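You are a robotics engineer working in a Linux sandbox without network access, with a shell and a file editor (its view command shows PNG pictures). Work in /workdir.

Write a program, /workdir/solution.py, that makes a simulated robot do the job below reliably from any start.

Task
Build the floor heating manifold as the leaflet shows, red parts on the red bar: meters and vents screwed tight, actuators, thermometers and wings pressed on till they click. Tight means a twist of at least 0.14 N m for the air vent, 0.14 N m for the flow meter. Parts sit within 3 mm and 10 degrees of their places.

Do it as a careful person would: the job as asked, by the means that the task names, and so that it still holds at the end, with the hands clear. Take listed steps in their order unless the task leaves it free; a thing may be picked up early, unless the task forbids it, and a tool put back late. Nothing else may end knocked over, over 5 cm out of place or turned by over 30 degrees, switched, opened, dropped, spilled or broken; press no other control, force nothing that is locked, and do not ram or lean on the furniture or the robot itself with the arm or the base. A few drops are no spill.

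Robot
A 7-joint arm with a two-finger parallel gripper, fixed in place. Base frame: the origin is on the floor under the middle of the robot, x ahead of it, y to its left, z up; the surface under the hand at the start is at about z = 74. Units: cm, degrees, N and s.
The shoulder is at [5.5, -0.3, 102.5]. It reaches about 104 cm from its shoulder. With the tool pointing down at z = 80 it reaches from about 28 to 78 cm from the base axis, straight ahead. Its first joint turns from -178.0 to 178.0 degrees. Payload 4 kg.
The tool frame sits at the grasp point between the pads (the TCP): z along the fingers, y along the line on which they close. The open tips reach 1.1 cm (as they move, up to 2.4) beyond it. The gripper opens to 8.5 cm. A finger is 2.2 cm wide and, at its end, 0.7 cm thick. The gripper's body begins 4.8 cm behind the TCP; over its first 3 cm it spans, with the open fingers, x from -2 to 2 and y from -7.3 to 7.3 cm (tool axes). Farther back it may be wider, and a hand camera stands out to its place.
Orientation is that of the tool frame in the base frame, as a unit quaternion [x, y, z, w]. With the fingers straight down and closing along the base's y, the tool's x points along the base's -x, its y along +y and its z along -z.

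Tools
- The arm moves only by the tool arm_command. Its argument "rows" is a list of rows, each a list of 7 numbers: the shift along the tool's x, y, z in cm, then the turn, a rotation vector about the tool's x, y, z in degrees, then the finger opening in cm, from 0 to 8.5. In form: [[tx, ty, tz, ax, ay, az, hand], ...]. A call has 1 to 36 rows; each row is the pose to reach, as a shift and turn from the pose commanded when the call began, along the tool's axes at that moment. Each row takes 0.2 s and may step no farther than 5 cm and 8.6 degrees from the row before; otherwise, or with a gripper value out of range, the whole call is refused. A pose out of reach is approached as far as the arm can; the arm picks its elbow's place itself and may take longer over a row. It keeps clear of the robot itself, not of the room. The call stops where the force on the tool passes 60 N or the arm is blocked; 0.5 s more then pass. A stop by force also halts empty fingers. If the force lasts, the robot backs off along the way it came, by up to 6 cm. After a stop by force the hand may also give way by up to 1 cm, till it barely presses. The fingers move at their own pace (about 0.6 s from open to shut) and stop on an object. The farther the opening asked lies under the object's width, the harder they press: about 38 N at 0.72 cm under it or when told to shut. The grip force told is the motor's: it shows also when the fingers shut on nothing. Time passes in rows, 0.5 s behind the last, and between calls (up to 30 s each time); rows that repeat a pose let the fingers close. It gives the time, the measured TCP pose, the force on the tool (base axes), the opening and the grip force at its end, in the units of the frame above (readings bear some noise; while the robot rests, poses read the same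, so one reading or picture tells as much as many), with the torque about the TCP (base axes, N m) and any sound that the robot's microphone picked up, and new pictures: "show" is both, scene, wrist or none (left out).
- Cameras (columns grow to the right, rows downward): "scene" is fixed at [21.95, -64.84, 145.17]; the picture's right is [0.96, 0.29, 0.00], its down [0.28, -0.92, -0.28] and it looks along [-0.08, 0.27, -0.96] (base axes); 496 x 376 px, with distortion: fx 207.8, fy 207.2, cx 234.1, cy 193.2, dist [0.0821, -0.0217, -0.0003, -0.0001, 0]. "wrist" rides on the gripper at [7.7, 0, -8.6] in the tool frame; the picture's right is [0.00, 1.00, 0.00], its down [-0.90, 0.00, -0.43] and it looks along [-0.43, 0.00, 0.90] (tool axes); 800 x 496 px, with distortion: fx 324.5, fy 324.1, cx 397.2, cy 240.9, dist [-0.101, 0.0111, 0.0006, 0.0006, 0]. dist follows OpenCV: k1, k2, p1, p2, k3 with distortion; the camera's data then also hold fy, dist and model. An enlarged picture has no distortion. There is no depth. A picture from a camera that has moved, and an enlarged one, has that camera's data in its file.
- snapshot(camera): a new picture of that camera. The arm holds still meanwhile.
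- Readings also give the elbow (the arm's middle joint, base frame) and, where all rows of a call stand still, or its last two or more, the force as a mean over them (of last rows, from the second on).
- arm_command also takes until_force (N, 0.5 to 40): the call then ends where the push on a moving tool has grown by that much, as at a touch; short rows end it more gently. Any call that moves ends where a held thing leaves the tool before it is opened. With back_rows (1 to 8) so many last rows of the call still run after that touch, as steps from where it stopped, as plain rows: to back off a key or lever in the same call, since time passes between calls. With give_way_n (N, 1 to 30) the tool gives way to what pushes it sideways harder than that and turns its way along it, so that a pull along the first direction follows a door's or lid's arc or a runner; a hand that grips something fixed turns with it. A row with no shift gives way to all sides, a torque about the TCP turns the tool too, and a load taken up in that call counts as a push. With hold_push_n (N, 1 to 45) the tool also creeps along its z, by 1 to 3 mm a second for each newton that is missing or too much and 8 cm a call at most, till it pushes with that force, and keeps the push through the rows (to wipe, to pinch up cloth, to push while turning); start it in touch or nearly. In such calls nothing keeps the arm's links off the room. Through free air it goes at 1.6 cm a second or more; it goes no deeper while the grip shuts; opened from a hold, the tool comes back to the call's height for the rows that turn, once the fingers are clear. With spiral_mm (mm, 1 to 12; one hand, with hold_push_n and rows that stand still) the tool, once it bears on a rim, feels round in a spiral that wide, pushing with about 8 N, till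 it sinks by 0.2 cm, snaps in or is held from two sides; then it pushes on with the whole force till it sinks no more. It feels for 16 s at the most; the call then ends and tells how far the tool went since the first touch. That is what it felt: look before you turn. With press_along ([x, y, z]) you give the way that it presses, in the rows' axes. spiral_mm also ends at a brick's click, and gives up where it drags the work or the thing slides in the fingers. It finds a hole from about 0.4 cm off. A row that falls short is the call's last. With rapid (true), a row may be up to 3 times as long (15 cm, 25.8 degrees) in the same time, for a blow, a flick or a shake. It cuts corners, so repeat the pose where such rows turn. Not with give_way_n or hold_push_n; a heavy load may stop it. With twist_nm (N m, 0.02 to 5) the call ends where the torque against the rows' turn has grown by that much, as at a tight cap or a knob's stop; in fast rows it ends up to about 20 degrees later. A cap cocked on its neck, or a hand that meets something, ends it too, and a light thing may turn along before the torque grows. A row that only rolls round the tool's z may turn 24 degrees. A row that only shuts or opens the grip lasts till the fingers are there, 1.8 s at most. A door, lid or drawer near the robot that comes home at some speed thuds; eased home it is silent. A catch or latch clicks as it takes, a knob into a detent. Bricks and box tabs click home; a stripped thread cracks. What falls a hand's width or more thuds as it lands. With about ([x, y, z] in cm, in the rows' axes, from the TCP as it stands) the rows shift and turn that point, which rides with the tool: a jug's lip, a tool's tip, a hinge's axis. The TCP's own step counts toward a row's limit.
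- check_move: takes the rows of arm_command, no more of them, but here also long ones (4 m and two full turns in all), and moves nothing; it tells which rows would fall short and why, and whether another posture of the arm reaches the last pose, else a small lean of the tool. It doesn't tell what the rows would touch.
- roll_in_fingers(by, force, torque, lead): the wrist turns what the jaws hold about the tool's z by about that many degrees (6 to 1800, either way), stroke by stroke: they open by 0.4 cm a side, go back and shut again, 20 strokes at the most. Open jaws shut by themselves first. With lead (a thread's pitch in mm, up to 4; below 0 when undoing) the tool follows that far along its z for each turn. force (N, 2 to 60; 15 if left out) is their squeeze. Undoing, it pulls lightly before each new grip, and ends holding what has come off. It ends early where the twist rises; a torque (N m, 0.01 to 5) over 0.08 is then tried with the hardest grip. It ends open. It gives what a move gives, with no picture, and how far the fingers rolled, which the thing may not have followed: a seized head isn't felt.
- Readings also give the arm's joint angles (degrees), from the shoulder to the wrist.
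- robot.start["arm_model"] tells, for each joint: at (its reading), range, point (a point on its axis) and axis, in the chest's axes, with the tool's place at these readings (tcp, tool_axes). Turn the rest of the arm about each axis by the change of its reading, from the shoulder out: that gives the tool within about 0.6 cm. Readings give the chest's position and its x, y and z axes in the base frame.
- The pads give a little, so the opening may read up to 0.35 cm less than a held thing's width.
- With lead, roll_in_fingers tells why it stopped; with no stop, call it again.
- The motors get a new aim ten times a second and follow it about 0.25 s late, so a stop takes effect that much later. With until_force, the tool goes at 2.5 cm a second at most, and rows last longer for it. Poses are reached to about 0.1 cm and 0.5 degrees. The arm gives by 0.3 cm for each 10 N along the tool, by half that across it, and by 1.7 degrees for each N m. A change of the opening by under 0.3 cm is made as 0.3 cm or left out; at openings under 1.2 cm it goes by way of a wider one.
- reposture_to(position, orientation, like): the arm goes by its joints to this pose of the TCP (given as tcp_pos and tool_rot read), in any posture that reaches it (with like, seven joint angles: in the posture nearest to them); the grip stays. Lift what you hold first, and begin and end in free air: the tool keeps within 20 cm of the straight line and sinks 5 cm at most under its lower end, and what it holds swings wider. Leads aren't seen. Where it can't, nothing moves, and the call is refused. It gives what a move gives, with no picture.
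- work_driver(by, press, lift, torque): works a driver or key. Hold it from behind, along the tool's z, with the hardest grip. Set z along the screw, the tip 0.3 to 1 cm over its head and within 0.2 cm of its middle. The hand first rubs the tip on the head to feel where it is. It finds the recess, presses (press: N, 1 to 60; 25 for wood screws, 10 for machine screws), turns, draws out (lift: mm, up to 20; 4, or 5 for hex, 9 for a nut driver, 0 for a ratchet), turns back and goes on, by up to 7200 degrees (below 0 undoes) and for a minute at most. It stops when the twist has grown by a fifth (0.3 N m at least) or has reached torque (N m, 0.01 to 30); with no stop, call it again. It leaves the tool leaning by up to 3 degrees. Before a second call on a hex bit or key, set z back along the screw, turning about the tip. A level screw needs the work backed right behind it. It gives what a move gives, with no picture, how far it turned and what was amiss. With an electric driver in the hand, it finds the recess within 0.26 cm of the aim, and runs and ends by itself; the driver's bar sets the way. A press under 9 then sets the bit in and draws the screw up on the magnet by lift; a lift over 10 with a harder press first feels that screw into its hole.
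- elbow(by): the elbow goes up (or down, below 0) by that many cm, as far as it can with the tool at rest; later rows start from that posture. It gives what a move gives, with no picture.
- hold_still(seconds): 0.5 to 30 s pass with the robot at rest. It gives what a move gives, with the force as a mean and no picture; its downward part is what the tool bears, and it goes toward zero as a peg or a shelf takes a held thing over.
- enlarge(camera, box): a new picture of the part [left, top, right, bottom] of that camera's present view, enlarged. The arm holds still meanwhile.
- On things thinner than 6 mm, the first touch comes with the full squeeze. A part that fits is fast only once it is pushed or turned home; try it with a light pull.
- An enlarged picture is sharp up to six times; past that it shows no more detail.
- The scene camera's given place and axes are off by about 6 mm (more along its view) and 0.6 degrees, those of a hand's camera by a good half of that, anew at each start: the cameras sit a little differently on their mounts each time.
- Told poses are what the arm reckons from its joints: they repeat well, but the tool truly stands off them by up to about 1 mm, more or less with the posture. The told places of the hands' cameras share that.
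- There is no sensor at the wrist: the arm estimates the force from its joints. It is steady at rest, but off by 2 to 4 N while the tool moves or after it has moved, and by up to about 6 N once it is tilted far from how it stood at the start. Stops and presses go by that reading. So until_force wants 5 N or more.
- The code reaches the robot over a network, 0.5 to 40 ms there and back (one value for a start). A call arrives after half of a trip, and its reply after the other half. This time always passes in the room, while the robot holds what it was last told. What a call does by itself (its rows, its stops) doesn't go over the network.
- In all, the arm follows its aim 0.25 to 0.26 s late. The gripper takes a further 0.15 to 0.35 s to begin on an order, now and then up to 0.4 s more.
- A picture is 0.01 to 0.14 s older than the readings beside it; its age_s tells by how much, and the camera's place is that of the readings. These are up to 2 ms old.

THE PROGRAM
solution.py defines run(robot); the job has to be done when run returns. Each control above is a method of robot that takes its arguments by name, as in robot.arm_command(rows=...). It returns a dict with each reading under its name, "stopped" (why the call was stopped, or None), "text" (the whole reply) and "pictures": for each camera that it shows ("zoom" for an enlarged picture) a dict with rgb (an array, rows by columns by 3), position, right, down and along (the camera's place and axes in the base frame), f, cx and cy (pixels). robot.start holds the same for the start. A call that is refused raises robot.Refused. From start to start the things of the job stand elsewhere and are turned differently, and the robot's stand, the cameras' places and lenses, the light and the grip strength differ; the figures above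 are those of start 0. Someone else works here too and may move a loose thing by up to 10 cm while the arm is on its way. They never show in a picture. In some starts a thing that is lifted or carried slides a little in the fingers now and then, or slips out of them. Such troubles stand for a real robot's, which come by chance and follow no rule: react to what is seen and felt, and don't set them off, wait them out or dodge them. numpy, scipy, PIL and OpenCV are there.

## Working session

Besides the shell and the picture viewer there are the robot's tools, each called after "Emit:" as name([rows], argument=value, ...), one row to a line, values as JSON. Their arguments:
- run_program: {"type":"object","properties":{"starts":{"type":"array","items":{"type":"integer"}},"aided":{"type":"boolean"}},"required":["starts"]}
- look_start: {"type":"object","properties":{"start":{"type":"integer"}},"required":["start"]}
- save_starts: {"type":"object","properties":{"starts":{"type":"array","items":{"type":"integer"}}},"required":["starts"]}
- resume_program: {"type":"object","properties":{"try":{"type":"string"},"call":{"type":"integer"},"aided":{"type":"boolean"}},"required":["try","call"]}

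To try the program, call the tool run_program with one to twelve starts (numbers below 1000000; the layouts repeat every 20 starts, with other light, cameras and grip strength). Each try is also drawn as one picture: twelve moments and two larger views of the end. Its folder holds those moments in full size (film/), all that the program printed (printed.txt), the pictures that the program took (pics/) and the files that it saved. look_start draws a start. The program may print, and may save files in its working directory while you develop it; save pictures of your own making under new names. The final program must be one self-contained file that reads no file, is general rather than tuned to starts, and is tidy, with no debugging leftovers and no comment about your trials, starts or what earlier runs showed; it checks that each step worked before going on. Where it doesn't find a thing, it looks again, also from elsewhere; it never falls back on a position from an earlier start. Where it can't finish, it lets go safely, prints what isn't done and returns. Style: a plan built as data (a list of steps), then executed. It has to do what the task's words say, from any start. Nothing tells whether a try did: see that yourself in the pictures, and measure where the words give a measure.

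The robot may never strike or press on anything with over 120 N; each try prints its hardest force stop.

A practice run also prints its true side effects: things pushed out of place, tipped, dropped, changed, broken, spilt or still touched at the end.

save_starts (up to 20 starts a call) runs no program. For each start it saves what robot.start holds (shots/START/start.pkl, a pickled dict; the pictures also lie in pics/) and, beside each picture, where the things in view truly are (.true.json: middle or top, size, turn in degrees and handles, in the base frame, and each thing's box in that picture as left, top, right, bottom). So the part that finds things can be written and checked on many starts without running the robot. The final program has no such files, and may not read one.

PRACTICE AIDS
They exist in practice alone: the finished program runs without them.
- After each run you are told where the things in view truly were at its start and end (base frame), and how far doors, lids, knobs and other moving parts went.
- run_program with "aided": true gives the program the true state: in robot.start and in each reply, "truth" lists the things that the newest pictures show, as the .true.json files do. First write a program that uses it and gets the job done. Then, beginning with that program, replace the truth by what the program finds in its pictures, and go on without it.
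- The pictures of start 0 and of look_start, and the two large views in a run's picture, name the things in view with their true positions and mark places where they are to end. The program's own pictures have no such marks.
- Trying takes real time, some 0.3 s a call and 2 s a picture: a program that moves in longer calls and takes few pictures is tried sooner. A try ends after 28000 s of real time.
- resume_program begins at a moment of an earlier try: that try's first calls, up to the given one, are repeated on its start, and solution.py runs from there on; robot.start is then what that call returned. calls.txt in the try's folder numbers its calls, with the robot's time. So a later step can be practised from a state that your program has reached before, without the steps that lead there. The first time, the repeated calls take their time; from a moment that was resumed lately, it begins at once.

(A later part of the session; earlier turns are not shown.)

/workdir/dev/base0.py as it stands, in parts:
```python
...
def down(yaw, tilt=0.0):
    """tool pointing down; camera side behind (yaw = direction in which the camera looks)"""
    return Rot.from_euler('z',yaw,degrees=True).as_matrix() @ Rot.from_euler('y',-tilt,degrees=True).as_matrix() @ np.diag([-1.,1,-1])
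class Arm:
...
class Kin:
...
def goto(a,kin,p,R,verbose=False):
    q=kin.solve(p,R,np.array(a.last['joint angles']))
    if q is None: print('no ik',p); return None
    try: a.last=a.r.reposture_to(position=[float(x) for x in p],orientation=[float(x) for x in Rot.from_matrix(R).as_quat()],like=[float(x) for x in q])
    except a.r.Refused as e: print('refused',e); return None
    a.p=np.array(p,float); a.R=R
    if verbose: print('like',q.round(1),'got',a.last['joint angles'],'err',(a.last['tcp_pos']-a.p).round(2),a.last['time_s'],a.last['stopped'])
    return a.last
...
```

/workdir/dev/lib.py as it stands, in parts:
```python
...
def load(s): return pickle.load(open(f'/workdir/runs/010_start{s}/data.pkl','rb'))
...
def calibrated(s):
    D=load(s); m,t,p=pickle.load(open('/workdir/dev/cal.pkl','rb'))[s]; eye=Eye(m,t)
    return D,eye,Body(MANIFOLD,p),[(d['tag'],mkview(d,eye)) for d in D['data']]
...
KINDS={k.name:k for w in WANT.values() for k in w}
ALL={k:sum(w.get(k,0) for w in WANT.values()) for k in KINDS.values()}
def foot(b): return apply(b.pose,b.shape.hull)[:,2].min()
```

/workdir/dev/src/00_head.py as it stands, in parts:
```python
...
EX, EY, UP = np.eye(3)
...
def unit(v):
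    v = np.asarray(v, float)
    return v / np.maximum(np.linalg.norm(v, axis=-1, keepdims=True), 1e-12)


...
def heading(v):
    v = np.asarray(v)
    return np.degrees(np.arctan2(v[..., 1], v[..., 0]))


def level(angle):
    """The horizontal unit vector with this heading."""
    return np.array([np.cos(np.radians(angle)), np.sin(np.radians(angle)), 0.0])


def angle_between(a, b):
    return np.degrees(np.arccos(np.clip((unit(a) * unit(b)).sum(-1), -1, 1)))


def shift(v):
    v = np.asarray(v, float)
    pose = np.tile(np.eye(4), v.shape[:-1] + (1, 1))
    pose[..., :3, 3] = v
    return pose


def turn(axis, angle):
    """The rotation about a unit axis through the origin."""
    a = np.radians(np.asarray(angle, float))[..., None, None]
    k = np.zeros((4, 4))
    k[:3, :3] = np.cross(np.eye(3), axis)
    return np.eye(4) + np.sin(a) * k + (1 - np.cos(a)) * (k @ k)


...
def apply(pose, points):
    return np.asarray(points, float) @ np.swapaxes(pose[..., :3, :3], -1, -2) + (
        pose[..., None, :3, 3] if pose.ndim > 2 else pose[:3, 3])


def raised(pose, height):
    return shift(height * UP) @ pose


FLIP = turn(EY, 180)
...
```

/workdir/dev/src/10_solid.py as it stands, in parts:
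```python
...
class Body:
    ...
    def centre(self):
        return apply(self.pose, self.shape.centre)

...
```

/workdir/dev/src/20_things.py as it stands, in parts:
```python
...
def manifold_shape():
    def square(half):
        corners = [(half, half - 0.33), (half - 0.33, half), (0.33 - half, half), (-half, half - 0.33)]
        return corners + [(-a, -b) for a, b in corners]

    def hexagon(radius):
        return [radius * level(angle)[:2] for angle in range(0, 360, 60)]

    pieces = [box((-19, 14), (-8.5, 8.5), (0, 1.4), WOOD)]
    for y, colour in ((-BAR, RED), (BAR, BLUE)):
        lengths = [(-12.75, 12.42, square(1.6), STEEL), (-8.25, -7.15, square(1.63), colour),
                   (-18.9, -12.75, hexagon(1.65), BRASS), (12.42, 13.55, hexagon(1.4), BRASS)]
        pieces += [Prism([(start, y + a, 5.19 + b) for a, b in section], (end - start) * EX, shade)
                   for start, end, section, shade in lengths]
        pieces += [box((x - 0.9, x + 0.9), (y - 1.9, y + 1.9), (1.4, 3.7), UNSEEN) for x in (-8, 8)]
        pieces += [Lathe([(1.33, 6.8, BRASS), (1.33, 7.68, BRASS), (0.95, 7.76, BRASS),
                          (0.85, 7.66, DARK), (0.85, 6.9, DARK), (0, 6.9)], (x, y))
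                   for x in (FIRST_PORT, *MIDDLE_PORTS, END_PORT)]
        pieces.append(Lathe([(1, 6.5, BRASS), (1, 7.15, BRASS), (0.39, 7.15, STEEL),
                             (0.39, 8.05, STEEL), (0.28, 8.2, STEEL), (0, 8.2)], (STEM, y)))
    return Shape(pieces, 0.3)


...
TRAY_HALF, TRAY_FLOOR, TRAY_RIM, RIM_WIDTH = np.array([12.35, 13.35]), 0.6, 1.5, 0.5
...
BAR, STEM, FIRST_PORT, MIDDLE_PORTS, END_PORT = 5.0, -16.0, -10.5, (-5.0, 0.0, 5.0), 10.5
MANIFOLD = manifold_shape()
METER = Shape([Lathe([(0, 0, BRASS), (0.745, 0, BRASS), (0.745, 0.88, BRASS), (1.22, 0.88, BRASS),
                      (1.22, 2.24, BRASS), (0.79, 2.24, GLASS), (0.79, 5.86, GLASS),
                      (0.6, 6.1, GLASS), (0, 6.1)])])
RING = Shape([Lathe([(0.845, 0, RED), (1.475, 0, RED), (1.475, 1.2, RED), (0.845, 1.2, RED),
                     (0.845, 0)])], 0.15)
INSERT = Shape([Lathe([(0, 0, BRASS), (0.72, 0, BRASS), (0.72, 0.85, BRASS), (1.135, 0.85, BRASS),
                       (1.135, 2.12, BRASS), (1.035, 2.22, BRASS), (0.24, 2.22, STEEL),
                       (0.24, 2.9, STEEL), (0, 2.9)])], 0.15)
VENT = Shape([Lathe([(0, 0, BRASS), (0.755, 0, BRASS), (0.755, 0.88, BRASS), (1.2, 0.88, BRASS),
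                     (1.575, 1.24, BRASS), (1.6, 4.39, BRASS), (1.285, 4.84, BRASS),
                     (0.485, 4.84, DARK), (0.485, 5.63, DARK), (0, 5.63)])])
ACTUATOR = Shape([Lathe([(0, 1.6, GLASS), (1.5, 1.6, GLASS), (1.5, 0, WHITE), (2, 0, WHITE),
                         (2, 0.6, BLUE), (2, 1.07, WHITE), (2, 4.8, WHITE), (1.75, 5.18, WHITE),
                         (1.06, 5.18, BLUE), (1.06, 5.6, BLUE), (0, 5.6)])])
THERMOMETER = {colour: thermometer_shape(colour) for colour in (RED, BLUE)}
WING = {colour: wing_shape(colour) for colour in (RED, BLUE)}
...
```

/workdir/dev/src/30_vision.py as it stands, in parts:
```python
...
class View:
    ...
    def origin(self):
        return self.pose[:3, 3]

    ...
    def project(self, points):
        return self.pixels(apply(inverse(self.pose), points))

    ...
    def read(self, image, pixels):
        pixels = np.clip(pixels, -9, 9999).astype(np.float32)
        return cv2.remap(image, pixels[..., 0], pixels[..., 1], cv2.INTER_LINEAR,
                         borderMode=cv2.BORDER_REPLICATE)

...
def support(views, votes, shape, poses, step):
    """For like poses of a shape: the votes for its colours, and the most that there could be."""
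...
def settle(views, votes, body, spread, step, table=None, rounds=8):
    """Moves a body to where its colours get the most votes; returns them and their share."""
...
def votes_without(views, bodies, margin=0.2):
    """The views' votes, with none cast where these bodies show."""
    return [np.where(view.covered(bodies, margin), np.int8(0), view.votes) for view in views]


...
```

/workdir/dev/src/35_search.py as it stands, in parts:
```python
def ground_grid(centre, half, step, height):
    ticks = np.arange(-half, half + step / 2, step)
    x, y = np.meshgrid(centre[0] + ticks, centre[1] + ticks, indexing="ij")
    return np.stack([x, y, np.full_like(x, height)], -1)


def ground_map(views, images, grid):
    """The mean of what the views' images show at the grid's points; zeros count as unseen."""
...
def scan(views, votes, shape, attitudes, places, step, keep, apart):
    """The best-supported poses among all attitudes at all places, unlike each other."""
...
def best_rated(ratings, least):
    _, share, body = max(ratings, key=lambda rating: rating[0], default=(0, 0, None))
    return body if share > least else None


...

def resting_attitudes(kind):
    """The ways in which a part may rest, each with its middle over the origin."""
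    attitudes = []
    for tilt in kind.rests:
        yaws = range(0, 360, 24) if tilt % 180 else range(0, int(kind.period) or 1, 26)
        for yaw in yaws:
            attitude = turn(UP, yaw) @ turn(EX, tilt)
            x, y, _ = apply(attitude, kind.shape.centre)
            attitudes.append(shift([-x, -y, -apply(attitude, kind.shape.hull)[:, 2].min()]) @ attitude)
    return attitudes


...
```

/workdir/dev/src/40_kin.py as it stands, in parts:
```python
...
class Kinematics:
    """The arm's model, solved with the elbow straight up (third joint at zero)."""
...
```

```bash
cd /workdir; cat dev/collect1.py; cat dev/base0.py; ls shots | head -30; ls start0/pics
```

```text
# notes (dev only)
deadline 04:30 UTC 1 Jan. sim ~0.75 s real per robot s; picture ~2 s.
import pickle
LENS = make_pose(np.array([[0, 1, 0], [-.9026, 0, -.4305], [-.4305, 0, .9026]]).T, [7.7, 0, -8.6])
def measured(r): return make_pose(Rotation.from_quat(r['tool_rot']).as_matrix(), r['tcp_pos'])
def look_poses(P, az, el, dist, rolls, row=145):
    v=np.cos(np.radians(el))*level(az)+np.sin(np.radians(el))*UP
    base=shift(np.array(P)+dist*v)@turn(UP,az)@turn(EY,90-el)@FLIP
    off=25.5+np.degrees(np.arctan((row-241)/324.))
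    return base@turn(UP,np.asarray(rolls,float))@turn(EY,off)@shift(-LENS[:3,3])
def run(robot):
    kin=Kinematics(robot.start); st={'r':robot.start}; data=[]; truth={}
    def note(r):
        for t in r.get('truth',[]):
            k=[k for k in truth if k[0]==t['name'] and np.linalg.norm(np.array(k[1])-t['centre'])<1.2]
            truth[k[0] if k else (t['name'],tuple(t['centre']))]=t
    def go(poses):
        J,m=kin.solve(poses); q=np.array(st['r']['joint angles'])
        cost=np.abs(J-q).max(2)+np.where(m>8,0,1e4); i,b=np.unravel_index(cost.argmin(),cost.shape)
        if cost[i,b]>1e4: print('no ik'); return False
        T=poses.reshape(-1,4,4)[i]; t0=st['r']['time_s']
        try: st['r']=r=robot.reposture_to(position=T[:3,3].tolist(),orientation=Rotation.from_matrix(T[:3,:3]).as_quat().tolist(),like=J[i,b].tolist())
        except robot.Refused as e: print('refused',e,T[:3,3],J[i,b].round()); return False
        d=np.abs(np.array(r['joint angles'])-J[i,b]).max()
        print('go',(J[i,b]-q).round(),'t %.1f'%(r['time_s']-t0),'dev %.1f'%d,r['stopped'] or '')
        return True
    def shot(tag,box):
        r=robot.enlarge(camera='wrist',box=box); note(r)
        data.append(dict(tag=tag,pic=r['pictures']['zoom'],tool=measured(st['r']),gap=st['r']['finger_gap']))
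    note(robot.start)
    azs=[-75,-37,0,37,75]
    if robot.start['tcp_pos'][1]>0: azs=azs[::-1]
    for az in azs:
        if go(shift(np.array([6,0,113.])+42*level(az))@hand_down(az+180,-28)): shot(('pan',az),[0,0,800,496])
    M=[t for t in truth.values() if t['name']=='heating manifold'][0]; c=np.array(M['centre']); c[2]=82; a0=heading(c)
    for az,el,d,rolls in ((a0,88,33,[70,110]),(a0,88,26,[-70,-110]),(a0+90,60,30,range(0,360,20)),(a0-90,60,30,range(0,360,20))):
        if go(look_poses(c,az,el,d,list(rolls))): shot(('cal',az,el),[170,5,630,290])
    for side in (1,-1):
        P=np.array([t['centre'] for t in truth.values() if t['size'][0]<7 and side*wrap(heading(t['centre'])-a0)>0]); p=(P.min(0)+P.max(0))/2; p[2]=75; a=heading(p)
        for az,el in ((a+180,68),(a+110,66),(a-110,66)):
            if go(look_poses(p,az,el,44,list(range(0,360,20)))): shot(('survey',side,az,el),[165,0,635,290])
    pickle.dump(dict(start={k:v for k,v in robot.start.items()},data=data,truth=list(truth.values())),open('data.pkl','wb'))
    print(len(truth),[t for t in truth.values() if t['size'][0]>7 and t['name']!='heating manifold'],file=open('big.txt','w'))
import numpy as np, cv2, pickle, time
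from scipy.spatial.transform import Rotation as Rot

def unit(v):
    v=np.asarray(v,float); return v/np.linalg.norm(v)
def down(yaw, tilt=0.0):
    """tool pointing down; camera side behind (yaw = direction in which the camera looks)"""
    return Rot.from_euler('z',yaw,degrees=True).as_matrix() @ Rot.from_euler('y',-tilt,degrees=True).as_matrix() @ np.diag([-1.,1,-1])
class Arm:
    def __init__(s,robot):
        s.r=robot; s.last=robot.start
        s.p=np.array(robot.start['tcp_pos'],float); s.R=Rot.from_quat(robot.start['tool_rot']).as_matrix(); s.g=min(8.5,robot.start['finger_gap'])
        s.n=0
    def sync(s):
        s.p=np.array(s.last['tcp_pos'],float); s.R=Rot.from_quat(s.last['tool_rot']).as_matrix()
    def move(s,p=None,R=None,g=None,step=4.0,astep=8.0,hold=0,**kw):
        p=s.p if p is None else np.array(p,float); R=s.R if R is None else R; g=s.g if g is None else g
        while True:
            d=s.R.T@(p-s.p); w=Rot.from_matrix(s.R.T@R).as_rotvec(degrees=True)
            n=max(1,int(np.ceil(max(np.linalg.norm(d)/step,np.linalg.norm(w)/astep))))
            m=min(n,36-hold)
            rows=[[*(d*(i+1)/n),*(w*(i+1)/n),g] for i in range(m)]
            if m==n: rows+= [rows[-1]]*hold
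            k=dict(kw)
            if m<n: k.pop('show',None)
            s.last=s.r.arm_command(rows=[[float(x) for x in r] for r in rows],**k)
            s.g=g
            if s.last['stopped']:
                s.sync(); return s.last
            s.p=s.p+s.R@(d*m/n); s.R=s.R@Rot.from_rotvec(w*m/n,degrees=True).as_matrix()
            if m==n:
                if np.linalg.norm(s.p-s.last['tcp_pos'])>1.0: print('SHORT',s.p)
                return s.last

def rodr(axis, ang):
    K=np.array([[0,-axis[2],axis[1]],[axis[2],0,-axis[0]],[-axis[1],axis[0],0]])
    return np.eye(3)+np.sin(ang)[:,None,None]*K+(1-np.cos(ang))[:,None,None]*(K@K)
class Kin:
    def __init__(s,start):
        m=start['arm_model']; C=np.array(start['chest axes']).T; c=np.array(start['chest position'])
        s.q0=np.array(m['at']); s.lim=np.array(m['range']); s.pt=np.array(m['point'])@C.T+c
        s.ax=np.array([unit(C@a) for a in np.array(m['axis'])]); s.tcp=C@np.array(m['tcp'])+c
        s.R0=Rot.from_matrix(C@np.array(m['tool_axes']).T).as_matrix()
    def fk(s,q):
        q=np.atleast_2d(q); n=len(q); R=np.tile(np.eye(3),(n,1,1)); t=np.zeros((n,3)); P=np.zeros((n,7,3)); A=np.zeros((n,7,3))
        for j in range(7):
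            P[:,j]=R@s.pt[j]+t; A[:,j]=R@s.ax[j]
            R=R@rodr(s.ax[j],np.radians(q[:,j]-s.q0[j])); t=P[:,j]-R@s.pt[j]
        return R@s.tcp+t, R@s.R0, P, A
    def ik(s,p,R,q,iters=60,free=(0,1,3,4,5,6)):
        q=np.array(np.atleast_2d(q),float); free=list(free)
        for _ in range(iters):
            pp,RR,P,A=s.fk(q)
            e=np.hstack([(p-pp)/30,Rot.from_matrix(R@RR.transpose(0,2,1)).as_rotvec()])
            J=np.concatenate([np.cross(A,pp[:,None]-P)/30,A],2).transpose(0,2,1)[:,:,free]
            d=(J.transpose(0,2,1)@np.linalg.solve(J@J.transpose(0,2,1)+1e-3*np.eye(6),e[...,None]))[...,0]
            d*=np.minimum(1,0.5/np.abs(d).max(1,keepdims=True).clip(1e-9))
            q[:,free]+=np.degrees(d); q=(q+180)%360-180
        ok=(np.abs(e).max(1)<3e-3)&(q>s.lim[:,0]+3).all(1)&(q<s.lim[:,1]-3).all(1)
        return q,ok
    def solve(s,p,R,near):
        az=np.degrees(np.arctan2(p[1],p[0]-5.5))
        seeds=[[az,25,e,80,a,b,c] for e in (0,) for a,b in ((0,70),(90,60),(-90,60),(0,-40),(90,-60),(-90,-60)) for c in (-90,90)]
        q,ok=s.ik(p,R,seeds)
        if not ok.any(): return None
        q=q[ok]; return q[np.argmin(np.abs(q-near).sum(1))]
def view_pose(P,az,el,dist,row=150):
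    """tool pose from which the wrist camera sees P at image row `row`; the camera stands at azimuth az from P"""
    v=np.array([np.cos(np.radians(az))*np.cos(np.radians(el)),np.sin(np.radians(az))*np.cos(np.radians(el)),np.sin(np.radians(el))])
    off=25.5+np.degrees(np.arctan((row-241)/324.))
    R=down(az+180,(90-el)-off)
    return np.array(P)+dist*v-R@np.array([7.7,0,-8.6]),R
def proj(pic,P):
    d=np.asarray(P,float)-pic['position']; x=d@pic['right']/(d@pic['along']); y=d@pic['down']/(d@pic['along'])
    if 'dist' not in pic: return pic['cx']+pic['f']*x, pic['cy']+pic['f']*y
    k=pic['dist']; r2=x*x+y*y; s=1+k[0]*r2+k[1]*r2*r2
    return pic['cx']+pic['f']*x*s, pic['cy']+pic['fy']*y*s
def goto(a,kin,p,R,verbose=False):
    q=kin.solve(p,R,np.array(a.last['joint angles']))
    if q is None: print('no ik',p); return None
    try: a.last=a.r.reposture_to(position=[float(x) for x in p],orientation=[float(x) for x in Rot.from_matrix(R).as_quat()],like=[float(x) for x in q])
    except a.r.Refused as e: print('refused',e); return None
    a.p=np.array(p,float); a.R=R
    if verbose: print('like',q.round(1),'got',a.last['joint angles'],'err',(a.last['tcp_pos']-a.p).round(2),a.last['time_s'],a.last['stopped'])
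    return a.last
def ext(g): return 1.1+np.sqrt(5.75**2-(3.7-(8.5-g)/2)**2)-4.4
def brief(tag,r):
    keep=[l for l in r['text'].split('\n') if not l.startswith(('joint','elbow','chest','tool_rot'))]
    print(tag,'|',' '.join(keep).replace('finger_','').replace('grasp_','').replace('ft_',''),'|',r['stopped'] or '')
def zoomat(robot,a,P,half=3.0):
    R=a.R; c=a.p+R@[7.7,0,-8.6]; pic=dict(position=c,right=R@[0,1,0],down=R@[-.9026,0,-.4305],along=R@[-.4305,0,.9026],cx=397,cy=241,f=324.5,fy=324.1,dist=[-.101,.011])
    u,v=proj(pic,P); w=max(67,half*324/np.linalg.norm(np.array(P)-c)*1.6); h=w*0.62
    u=np.clip(u,w,800-w); v=np.clip(v,h,496-h)
    return robot.enlarge(camera='wrist',box=[int(u-w),int(v-h),int(u+w),int(v+h)])['pictures']['zoom']
MY=np.radians(-88.264); EX=np.array([np.cos(MY),np.sin(MY),0]); EY=np.array([-np.sin(MY),np.cos(MY),0])
def port(x,y): return np.array([53.32,-9.76,81.8])+x*EX+y*EY
def pick(robot,a,kin,xy,z0,dia,tipz,yaw,tilt=0):
    R=down(yaw,tilt); p=np.array([xy[0],xy[1],z0+tipz])-R[:,2]*ext(dia)
    a.move([a.p[0],a.p[1],96]); goto(a,kin,np.array([p[0],p[1],92]),R); a.move(g=dia+1.2,hold=3)
    a.move(p+[0,0,2]); a.move(p,step=1); brief('grip',a.move(g=0)); a.move([p[0],p[1],94])
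    return p-np.array([xy[0],xy[1],z0])
def carry(robot,a,kin,P,off,yaw,above=1.5):
    R=down(yaw); goto(a,kin,np.array([P[0],P[1],94]),R); a.move(P+off+[0,0,above],hold=1)
def brief(tag,r):
    extra=[l for l in r['text'].split('\n') if not l.startswith(('joint','elbow','chest','tool_rot','time_s','tcp_pos','ft_','finger_gap','grasp_force','mean'))]
    print(tag,r['time_s'],r['tcp_pos'],'F',r['ft_force'],'T',r['ft_torque'],'g',r['finger_gap'],r['grasp_force'],'j7',r['joint angles'][6],'|',' '.join(extra)[:170])
def spin(robot,a,deg,g,rate=23,**kw):
    n=int(np.ceil(abs(deg)/rate)); r=robot.arm_command(rows=[[0,0,0,0,0,deg*(k+1)/n,g] for k in range(n)],**kw); a.last=r; a.sync(); a.g=g; return r
def brief(tag,r):
    extra=[l[:48] for l in r['text'].split('\n') if not l.startswith(('joint','elbow','chest','tool_rot','time_s','tcp_pos','ft_','finger_gap','grasp_force','mean'))]
    print(tag,r['time_s'],r['tcp_pos'],'F',r['ft_force'],'T',r['ft_torque'][2],'g',r['finger_gap'],r['grasp_force'],'j3,7',r['joint angles'][2],r['joint angles'][6],'|',' ; '.join(extra))
0
1
10
11
12
13
14
15
16
17
18
19
2
3
4
5
6
7
8
9
000_scene.json
000_scene.png
000_wrist.json
000_wrist.png
```

View /workdir/start0/pics/000_scene.png

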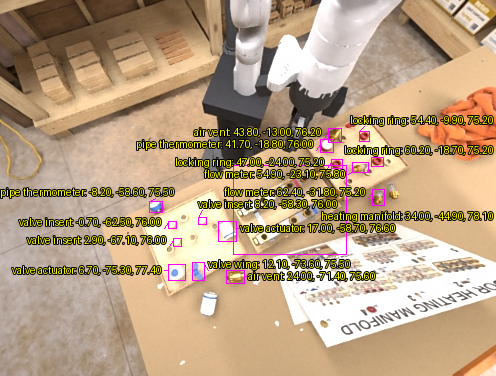

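```bash
cd /workdir; time python dev/t4.py 0
```

```text
0 6.3s n 14 med [ 0.02 -0.03 -0.01  0.71] mad [0.03 0.08 0.05 1.15]  [locking ring [-0.01  0.03  0.06] tilt 7/0 sh 0.94] COUNT valve insert 2/3; [blue wing [ 0.08 -0.13 -0.16] tilt 70/101 sh 0.79]
real	0m6.799s
user	0m6.618s
sys	0m0.139s
```

View /workdir/v/a.png

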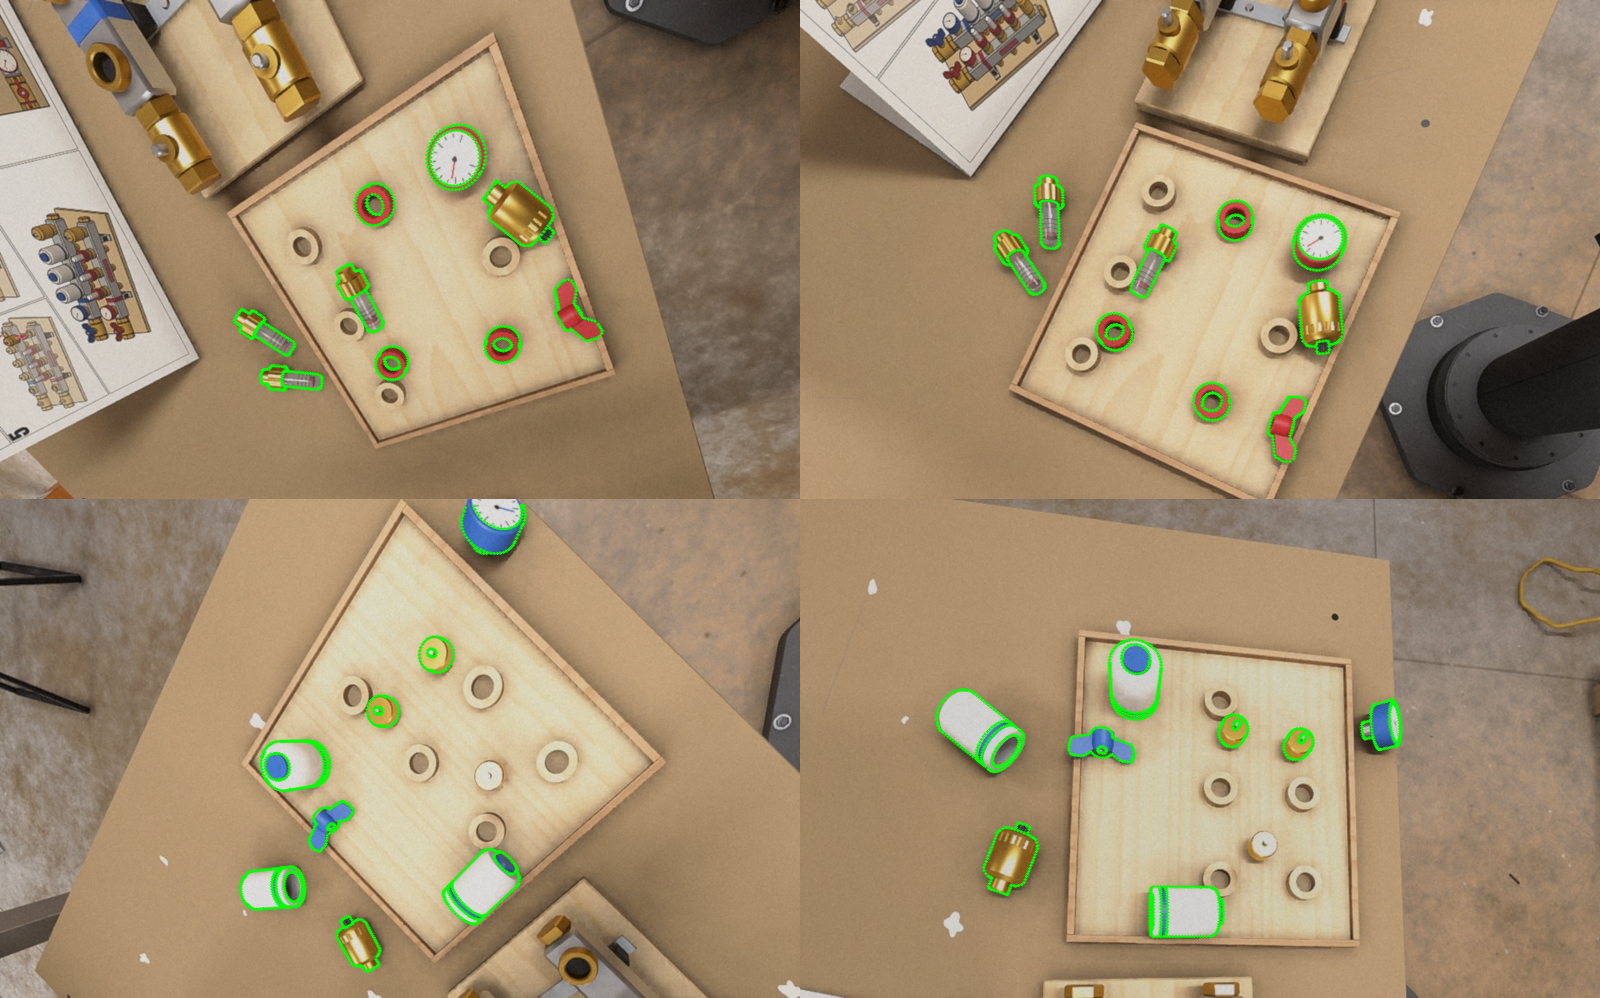

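```bash
cd /workdir; grep -h -i "roll" runs/00[5-9]*/printed.txt | cut -c1-330 | head -14; grep -h -i "roll" runs/00[5-9]*/calls.txt | cut -c1-200 | head -8; python - <<'E'
exec(open('/workdir/dev/lib.py').read())
D=load(0); k=Kinematics(D['start']); print(k.shoulder,k.upper,k.fore,k.hand); print(D['start'].keys()); print(D['truth'][0]); print({a:b for a,b in D['start']['pictures']['wrist'].items() if a!='rgb'})
E
```

```text
roll j7=-107.4 | time_s: 82.7 tcp_pos: [48.3, -9.99, 84.67] force: [-0.3, 0.1, 0.3] mean force: [-0.48, 0.03, 0.13] torque: [0.0, 0.02, 0.0] gap: 3.74 force: 0.0 fingers rolled: 720.0 strokes: 5 | 
roll j7=-51.1 | time_s: 146.7 tcp_pos: [48.27, -10.02, 84.49] force: [-0.1, -0.1, 0.5] mean force: [-0.08, -0.08, 0.46] torque: [-0.07, 0.0, 0.14] gap: 3.74 force: 0.1 fingers rolled: 632.0 strokes: 6 stopped: the twist at the wrist rose to the torque asked for | the twist at the wrist rose to the torque asked for
14 82.7 s roll_in_fingers
16 146.7 s roll_in_fingers
[  5.99   0.01 102.49] 42.075373550327285 31.43276558138271 30.950077422379763
dict_keys(['stopped', 'text', 'time_s', 'tcp_pos', 'tool_rot', 'ft_force', 'ft_torque', 'finger_gap', 'grasp_force', 'joint angles', 'elbow', 'chest position', 'chest axes', 'truth', 'pictures', 'arm_model'])
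{'name': 'heating manifold', 'centre': [34.0, -44.9, 78.1], 'size': [33.0, 17.0, 8.2], 'yaw': -134.0, 'tilt': 0, 'foot_top_z': [74.0, 82.2]}
{'position': array([ 18.34, -35.92, 113.04]), 'right': array([0., 1., 0.]), 'down': array([ 0.9 , -0.  ,  0.43]), 'along': array([ 0.43,  0.  , -0.9 ]), 'f': 324.5, 'cx': 397.2, 'cy': 240.9, 'fy': 324.1, 'dist': array([-0.1 ,  0.01,  0.  ,  0.  ,  0.  ]), 'model': 'radial', 'age_s': 0.044}
```

```bash
cd /workdir; f=$(grep -l "fingers rolled" runs/00[5-9]*/printed.txt); echo $f; cut -c1-230 $f | sed -n 1,40p | grep -n -B4 -A2 "rolled" ; cat $(dirname $f)/calls.txt | sed -n 10,20p
```

```text
runs/006_start5/printed.txt
3-above | time_s: 19.6 tcp_pos: [48.34, -9.9, 86.8] force: [0.5, -0.2, 0.8] torque: [-0.08, 0.09, 0.17] gap: 2.48 force: 41.9 | 
4-STOP stopped in row 11: the force on the tool changed by as much as was asked; the commanded pose now lies on the row's line, as far along as the tool got
5-down | time_s: 22.4 tcp_pos: [48.31, -9.93, 84.97] force: [1.2, -0.4, 0.1] torque: [0.04, 0.14, 0.08] gap: 2.48 force: 41.6 stopped in row 11: the force on the tool changed by as much as was asked; the commanded pose now lies on t
6-turn0 j7=-120.6 | time_s: 24.5 tcp_pos: [48.36, -9.97, 84.95] force: [0.2, -0.6, 5.5] torque: [-0.1, -0.03, 0.07] gap: 2.48 force: 42.2 | 
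7:roll j7=-107.4 | time_s: 82.7 tcp_pos: [48.3, -9.99, 84.67] force: [-0.3, 0.1, 0.3] mean force: [-0.48, 0.03, 0.13] torque: [0.0, 0.02, 0.0] gap: 3.74 force: 0.0 fingers rolled: 720.0 strokes: 5 | 
8:roll j7=-51.1 | time_s: 146.7 tcp_pos: [48.27, -10.02, 84.49] force: [-0.1, -0.1, 0.5] mean force: [-0.08, -0.08, 0.46] torque: [-0.07, 0.0, 0.14] gap: 3.74 force: 0.1 fingers rolled: 632.0 strokes: 6 stopped: the twist at the wri
10 19.6 s enlarge
11 22.4 s arm_command
12 22.4 s enlarge
13 24.5 s arm_command
14 82.7 s roll_in_fingers
15 82.7 s enlarge
16 146.7 s roll_in_fingers
17 147.6 s arm_command
18 147.6 s enlarge
```

```bash
cd /workdir; cat dev/base0.py > solution.py; cat >> solution.py <<'E'

def run(robot):
    a=Arm(robot); kin=Kin(robot.start)
    goto(a,kin,np.array([50,-10,105.]),down(170))
    for by in (100,100,60,140,300,-100):
        j=a.last['joint angles'][6]; t=a.last['time_s']
        try: a.last=robot.roll_in_fingers(by=by,force=20,torque=0.2,lead=1.2)
        except robot.Refused as e: print('refused',e); break
        print(by,j,'->',a.last['joint angles'][6],'dt %.1f'%(a.last['time_s']-t),a.last['tcp_pos'],a.last['text'].split('\n')[-3:],[k for k in a.last if k not in robot.start])
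E
```

```text
(no output)
```

Emit:
run_program(starts=[5], aided=true)

```text
start 5: the program ran to its end; ended at 20 s after 7 calls; force stops 0; side effects: none; picture: runs/012_start5/film.png
truly, at the start (base frame, cm): heating manifold middle [53.2, -7.3, 78.1], turned -88.0 degrees; locking ring middle [54.9, 30.9, 75.2], turned -92.0 degrees; valve insert middle [48.4, -31.9, 76.1], turned 54.0 degrees; locking ring middle [45.9, 18.8, 75.2], turned 96.0 degrees; valve insert middle [50.3, -45.3, 76.0], turned 99.0 degrees; valve insert middle [57.9, -46.9, 76.0], turned -18.0 degrees; locking ring middle [50.6, 29.6, 75.2], turned -93.0 degrees; air vent middle [42.2, 30.2, 76.2], turned -78.0 degrees; flow meter middle [64.9, 34.6, 75.6], turned -3.0 degrees; pipe thermometer middle [39.6, 21.6, 76.0], turned 14.0 degrees; air vent middle [39.4, -40.2, 77.4], turned -142.0 degrees; pipe thermometer middle [51.1, -51.4, 76.0], turned 64.0 degrees; valve actuator middle [44.7, -50.3, 76.6], turned 77.0 degrees; valve wing middle [67.4, -44.7, 74.9], turned 114.0 degrees; valve actuator middle [58.0, -32.5, 77.4], turned -90.0 degrees; flow meter middle [58.0, 24.5, 77.7], turned -90.0 degrees
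truly, at the end (base frame, cm): heating manifold middle [53.2, -7.3, 78.1], turned -88.0 degrees; locking ring middle [54.9, 30.9, 75.2], turned -92.0 degrees; valve insert middle [48.4, -31.9, 76.1], turned 54.0 degrees; locking ring middle [45.9, 18.8, 75.2], turned 96.0 degrees; valve insert middle [50.3, -45.3, 76.0], turned 99.0 degrees; valve insert middle [57.9, -46.9, 76.0], turned -18.0 degrees; locking ring middle [50.6, 29.6, 75.2], turned -93.0 degrees; air vent middle [42.2, 30.2, 76.2], turned -78.0 degrees; flow meter middle [64.9, 34.6, 75.6], turned -3.0 degrees; pipe thermometer middle [39.6, 21.6, 76.0], turned 14.0 degrees; air vent middle [39.4, -40.2, 77.4], turned -142.0 degrees; pipe thermometer middle [51.1, -51.4, 76.0], turned 64.0 degrees; valve actuator middle [44.7, -50.3, 76.6], turned 77.0 degrees; valve actuator middle [58.0, -32.5, 77.4], turned -90.0 degrees; flow meter middle [58.0, 24.5, 77.7], turned -90.0 degrees; valve wing middle [66.6, 17.9, 74.9], turned -127.0 degrees
100 2.8 -> 2.8 dt 2.9 [50.02, -9.97, 104.97] ['fingers rolled: 0.0', 'strokes: 0', 'stopped: the jaws are shut, and hold nothing'] ['mean force', 'fingers rolled', 'strokes']
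100 2.8 -> 2.8 dt 2.0 [50.02, -9.97, 104.97] ['fingers rolled: 0.0', 'strokes: 0', 'stopped: the jaws are shut, and hold nothing'] ['mean force', 'fingers rolled', 'strokes']
60 2.8 -> 2.8 dt 2.0 [50.02, -9.97, 104.97] ['fingers rolled: 0.0', 'strokes: 0', 'stopped: the jaws are shut, and hold nothing'] ['mean force', 'fingers rolled', 'strokes']
140 2.8 -> 2.8 dt 2.0 [50.02, -9.97, 104.97] ['fingers rolled: 0.0', 'strokes: 0', 'stopped: the jaws are shut, and hold nothing'] ['mean force', 'fingers rolled', 'strokes']
300 2.8 -> 2.8 dt 2.1 [50.02, -9.97, 104.97] ['fingers rolled: 0.0', 'strokes: 0', 'stopped: the jaws are shut, and hold nothing'] ['mean force', 'fingers rolled', 'strokes']
-100 2.8 -> 2.8 dt 2.0 [50.02, -9.97, 104.97] ['fingers rolled: 0.0', 'strokes: 0', 'stopped: the jaws are shut, and hold nothing'] ['mean force', 'fingers rolled', 'strokes']
```

```bash
cd /workdir; cat > dev/src/25_plan.py <<'E'
# ---------------------------------------------------------------------------------------------
# The parts and the plan
# ---------------------------------------------------------------------------------------------

@dataclass(frozen=True)
class Grip:
    """A stretch of a part's axis at which the pads can take it, and the part's width there.

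    With an azimuth, the pads must close in that direction (0 is along the part's y).
    """
    width: float
    low: float
    high: float
    azimuth: float = None


@dataclass(eq=False)
class Kind:
    """`rests` holds the tilts at which it stays on a flat floor; `tip` where the tips end in a
    grip from above; `colour` is what it is searched by."""
    name: str
    shape: Shape
    colour: int
    rests: tuple
    tip: float
    grip: Grip
    side_grip: Grip = None

    @property
    def length(self):
        return self.shape.hull[:, 2].max()

    @property
    def round(self):
        return self.grip.azimuth is None


@dataclass(eq=False)
class Part(Body):
    kind: Kind = None


NAMES = {RED: "red", BLUE: "blue"}
FLOW_METER = Kind("flow meter", METER, BRASS, (0, 97), 1.15, Grip(2.44, 0.88, 2.24))
LOCKING_RING = Kind("locking ring", RING, RED, (0, 90), 0.3, Grip(2.95, 0, 1.2))
VALVE_INSERT = Kind("valve insert", INSERT, BRASS, (0, 90), 1.2, Grip(2.27, 0.85, 2.2))
AIR_VENT = Kind("air vent", VENT, BRASS, (0, 90), 2.6, Grip(3.2, 1.24, 4.39))
VALVE_ACTUATOR = Kind("actuator", ACTUATOR, BLUE, (0, 90, 180), 2.6, Grip(4.0, 0, 4.8))
THERMOMETERS = {colour: Kind(f"{name} thermometer", THERMOMETER[colour], colour, (0, 45, 90, 180), 1.4,
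                             Grip(4.0, 1.23, 2.7)) for colour, name in NAMES.items()}
WINGS = {colour: Kind(f"{name} wing", WING[colour], colour, (0, 101), 0.35,
                      Grip(1.84, 0, 1.58, 0), Grip(5.4, 1.6, 1.95, 90)) for colour, name in NAMES.items()}


@dataclass(eq=False)
class Step:
    """A part, the tray that it comes in, and how it is fixed at its place on the manifold.

    `entry` is the height of its underside where it meets its seat; `home` where it ends.
    """
    kind: Kind
    tray: int
    fixing: str
    place: tuple
    entry: float
    home: float
    turns: tuple = None
    part: Part = None

    def seat(self, manifold):
        return manifold.pose @ shift([*self.place, self.home])

    def __str__(self):
        return f"{self.kind.name} at {self.place[0]:g} cm on the {'red' if self.place[1] < 0 else 'blue'} bar"


def leaflet_steps():
    bars = ((RED, -BAR), (BLUE, BAR))
    return ([Step(FLOW_METER, RED, "screw", (x, -BAR), 7.76, 6.95) for x in MIDDLE_PORTS]
            + [Step(LOCKING_RING, RED, "lay", (x, -BAR), 13.05, 9.19) for x in MIDDLE_PORTS]
            + [Step(VALVE_INSERT, BLUE, "push", (x, BAR), 7.76, 6.9) for x in MIDDLE_PORTS]
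            + [Step(AIR_VENT, tray, "screw", (END_PORT, y), 7.76, 6.92) for tray, y in bars]
            + [Step(VALVE_ACTUATOR, BLUE, "click", (x, BAR), 9.8, 6.85) for x in MIDDLE_PORTS]
            + [Step(THERMOMETERS[tray], tray, "click", (FIRST_PORT, y), 7.76, 6.92, (0,)) for tray, y in bars]
            + [Step(WINGS[tray], tray, "click", (STEM, y), 8.2, 7.2, (0, 180)) for tray, y in bars])


E
python - <<'E'
import re
s=open('/workdir/dev/src/35_search.py').read()
i=s.index('def resting_attitudes')
s=s[:i]+'''def rest_ups(kind, near=EY):
    """For each way of resting, the part's upward direction; a round part is rolled toward `near`."""
    azimuths = [heading(near)] if kind.round else (80, 100, -80, -100)
    return [np.sin(np.radians(tilt)) * level(azimuth) + np.cos(np.radians(tilt)) * UP
            for tilt in kind.rests for azimuth in (azimuths if tilt % 180 else [0])]


def foot(body):
    return apply(body.pose, body.shape.hull)[:, 2].min()


def rested(part, up, floor):
    """The part, turned about its middle till `up` points upward, and set on a floor."""
    now = part.pose[:3, :3] @ up
    axis = unit(np.cross(now, UP) + 1e-9 * EX)
    pose = shift(part.centre) @ turn(axis, angle_between(now, UP)) @ shift(-part.centre) @ part.pose
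    return Part(part.shape, raised(pose, floor - foot(Body(part.shape, pose))), part.kind)


def resting_attitudes(kind):
    """The ways in which a part may rest, each with its middle over the origin."""
    centred = Part(kind.shape, shift(-kind.shape.centre), kind)
    return [turn(UP, yaw) @ rested(centred, up, 0).pose for up in rest_ups(kind) if up[1] >= 0
            for yaw in (range(0, 360, 24) if abs(up[2]) < 0.99 else range(0, 1 if kind.round else 180, 26))]


def guess_parts(views, votes, kind, count, grid, table, least):
    """Likely poses of a kind of part around the patches of its colour, with their votes."""
    patches = [cv2.dilate((ballot[kind.colour] > least).astype(np.uint8), np.ones((9, 9))) + 1
               for ballot in votes]
    mask = np.any([ground_map(views, patches, grid + height * UP)[0] > 1.3
                   for height in np.arange(1, kind.length + 0.5, 1.5)], 0)
    places = grid[cv2.dilate(mask.astype(np.uint8), disc(2)) > 0]
    parts = [Part(kind.shape, body.pose, kind) for body in
             scan(views, votes, kind.shape, resting_attitudes(kind), places, 0.45, 4 * count + 8, 2)]
    return [(settle(views, votes, part, [0.45, 0.45, 0.35, 9, 9, 10], 0.3, table)[0], part) for part in parts]


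def find_parts(views, wanted, others, centre, half, table):
    """Finds loose parts near a place; `wanted` tells how many of each kind there can be."""
    votes, found, wanted = votes_without(views, others), [], dict(wanted)
    grid = ground_grid(centre, half, 0.8, table + 0.4)
    for least in (40, 20):
        guesses = [guess for kind, count in wanted.items() if count > 0
                   for guess in guess_parts(views, votes, kind, count, grid, table, least)]
        while guesses := sorted((guess for guess in guesses if guess[0] > 0 < wanted[guess[1].kind]),
                                key=lambda guess: guess[0]):
            score, best = guesses.pop()
            rivals = [part for votes_for, part in guesses[::-1]
                      if votes_for > 0.8 * score and np.linalg.norm(part.centre - best.centre) < 1.5]
            part = best_rated([rate_part(views, votes, guess, [*others, *found], table)
                               for guess in [best, *rivals[:2]]], 0.45)
            if part is not None:
                found.append(part)
                wanted[part.kind] -= 1
                for view, ballot in zip(views, votes):
                    covered = view.covered([part], 0.05)
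                    ballot[:, covered] = np.minimum(ballot[:, covered], -10)
                guesses = [(support(views, votes, guess.shape, guess.pose, 0.3)[0][0], guess)
                           for _, guess in guesses]
    return found


def rate_part(views, votes, guess, others, table):
    """Fits a guess at a loose part, freely and as resting flat; returns merit, share and part."""
    def rate(part, spread, bonus):
        share = fit(views, [part], others, spread, (0.3, 0.15))
        got, most = (value[0] for value in support(views, votes, part.shape, part.pose, 0.15))
        return bonus * share * (got + 0.3 * most), share if got > 0.1 * most else 0, part

    part = Part(guess.shape, guess.pose, guess.kind)
    settle(views, votes, part, [0.15, 0.15, 0.2, 4, 4, 4], 0.15, table)
    ratings = [rate(part, 0.5 * FREE, 1)]
    if part.kind is LOCKING_RING and part.tilt > 90:
        part.pose = part.pose @ shift(part.kind.length * UP) @ FLIP
    floors = table + np.array([0, TRAY_FLOOR, BOARD_TOP])
    for up in rest_ups(part.kind, part.pose[2, :3]):
        if angle_between(up, part.pose[2, :3]) < 45:
            lowest = foot(rested(part, up, 0)) + part.centre[2] - rested(part, up, 0).centre[2]
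            flat = rested(part, up, floors[np.abs(floors - lowest).argmin()])
            ratings.append(rate(flat, [0.5, 0.5, 0.03, 0.1, 0.1, 8], 1.08))
    return max(ratings, key=lambda rating: rating[0])


'''
s=s.replace('''def ground_grid(''','''def disc(radius):
    return cv2.getStructuringElement(cv2.MORPH_ELLIPSE, (2 * radius + 1, 2 * radius + 1))


def ground_grid(''',1)
s=s.replace("lowest = foot(rested(part, up, 0)) + part.centre[2] - rested(part, up, 0).centre[2]","lowest = part.centre[2] - rested(part, up, 0).centre[2]")
open('/workdir/dev/src/35_search.py','w').write(s)
s=open('/workdir/dev/src/20_things.py').read()
s=s.replace("(0, 1.4), WOOD)]\n    for y, colour","(0, BOARD_TOP), WOOD)]\n    for y, colour").replace("(1.4, 3.7), UNSEEN)","(BOARD_TOP, 3.7), UNSEEN)")
s=s.replace("MANIFOLD = manifold_shape()","BOARD_TOP = 1.4\nMANIFOLD = manifold_shape()")
open('/workdir/dev/src/20_things.py','w').write(s)
s=open('/workdir/dev/lib.py').read()
s=s.replace("def foot(b): return apply(b.pose,b.shape.hull)[:,2].min()\n","")
open('/workdir/dev/lib.py','w').write(s)
E
python dev/t4.py
```

```text
0 8.7s n 15 med [ 0.02 -0.08  0.01  0.  ] mad [0.04 0.08 0.04 0.  ] 
1 7.4s n 15 med [0.01 0.11 0.01 0.  ] mad [0.05 0.11 0.03 0.  ] 
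2 8.4s n 15 med [ 0.01  0.09 -0.02  0.  ] mad [0.03 0.09 0.02 0.  ] 
4 8.2s n 15 med [ 0.21  0.05 -0.    0.  ] mad [0.21 0.05 0.03 0.  ]  [valve insert [ 0.24  0.22 -0.27] tilt 90/0 sh 0.57]
6 7.1s n 15 med [0.03 0.04 0.02 0.  ] mad [0.03 0.04 0.02 0.  ]  [flow meter [0.29 0.04 0.23] tilt 85/97 sh 0.81]
7 7.7s n 15 med [-0.09 -0.02  0.01  0.  ] mad [0.09 0.03 0.03 0.  ] 
9 7.9s n 15 med [-0.05 -0.08  0.02  0.01] mad [0.06 0.08 0.02 0.01]  [flow meter [-0.09 -0.07 -0.19] tilt 96/88 sh 0.93] [valve insert [ 0.09 -0.14  0.19] tilt 157/0 sh 0.79]
12 8.1s n 15 med [-0.2  -0.04  0.03  0.  ] mad [0.2  0.12 0.03 0.  ]  [blue thermometer [-0.24  0.03  0.26] tilt 1/0 sh 0.88] [valve insert [-0.24  0.04  0.26] tilt 2/0 sh 0.80]
13 7.9s n 15 med [ 0.03 -0.12  0.09  0.01] mad [0.08 0.12 0.09 0.3 ]  [locking ring [ 0.01 -0.21  0.3 ] tilt 6/0 sh 0.76] [blue wing [ 0.03 -0.14  0.36] tilt 85/86 sh 0.86]
14 7.1s n 15 med [-0.03 -0.01  0.    0.  ] mad [0.03 0.05 0.01 0.  ]  [flow meter [-0.07  0.06 -0.18] tilt 96/88 sh 0.93]
16 7.5s n 14 med [-0.13 -0.08  0.    0.  ] mad [0.13 0.08 0.02 0.  ]  COUNT valve insert 2/3;
18 8.4s n 15 med [ 0.15 -0.09 -0.03  0.  ] mad [0.15 0.09 0.03 0.  ] 
```

```bash
cd /workdir; cat > dev/t9.py <<'E'
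exec(open('/workdir/dev/lib.py').read())
P=pickle.load(open('dev/parts.pkl','rb')); ims=[]
for s in (4,9,16):
    D,eye,man,V=calibrated(s); views=[v for t,v in V if t[0]=='survey' and t[1]==-1]
    F=[Part(KINDS[n].shape,p,KINDS[n]) for side,n,p in P[s] if side==-1]
    for t in D['truth']:
        if 'insert' not in t['name']: continue
        near=[f for f in F if np.linalg.norm(f.centre-t['centre'])<2]
        if near and near[0].tilt<20: continue
        for v in views:
            x,y=v.project(np.array(t['centre'])).astype(int); x=np.clip(x,50,749); y=np.clip(y,50,440)
            a=cv2.resize(v.rgb[y-50:y+50,x-50:x+50,::-1],None,fx=2.5,fy=2.5,interpolation=cv2.INTER_CUBIC)
            b=cv2.resize((v.votes[BRASS][y-50:y+50,x-50:x+50].astype(int)+128).astype(np.uint8),None,fx=2.5,fy=2.5)
            ims+=[a,np.dstack([b]*3)]
grid(ims,6)
E
python dev/t9.py
```

```text
(no output)
```

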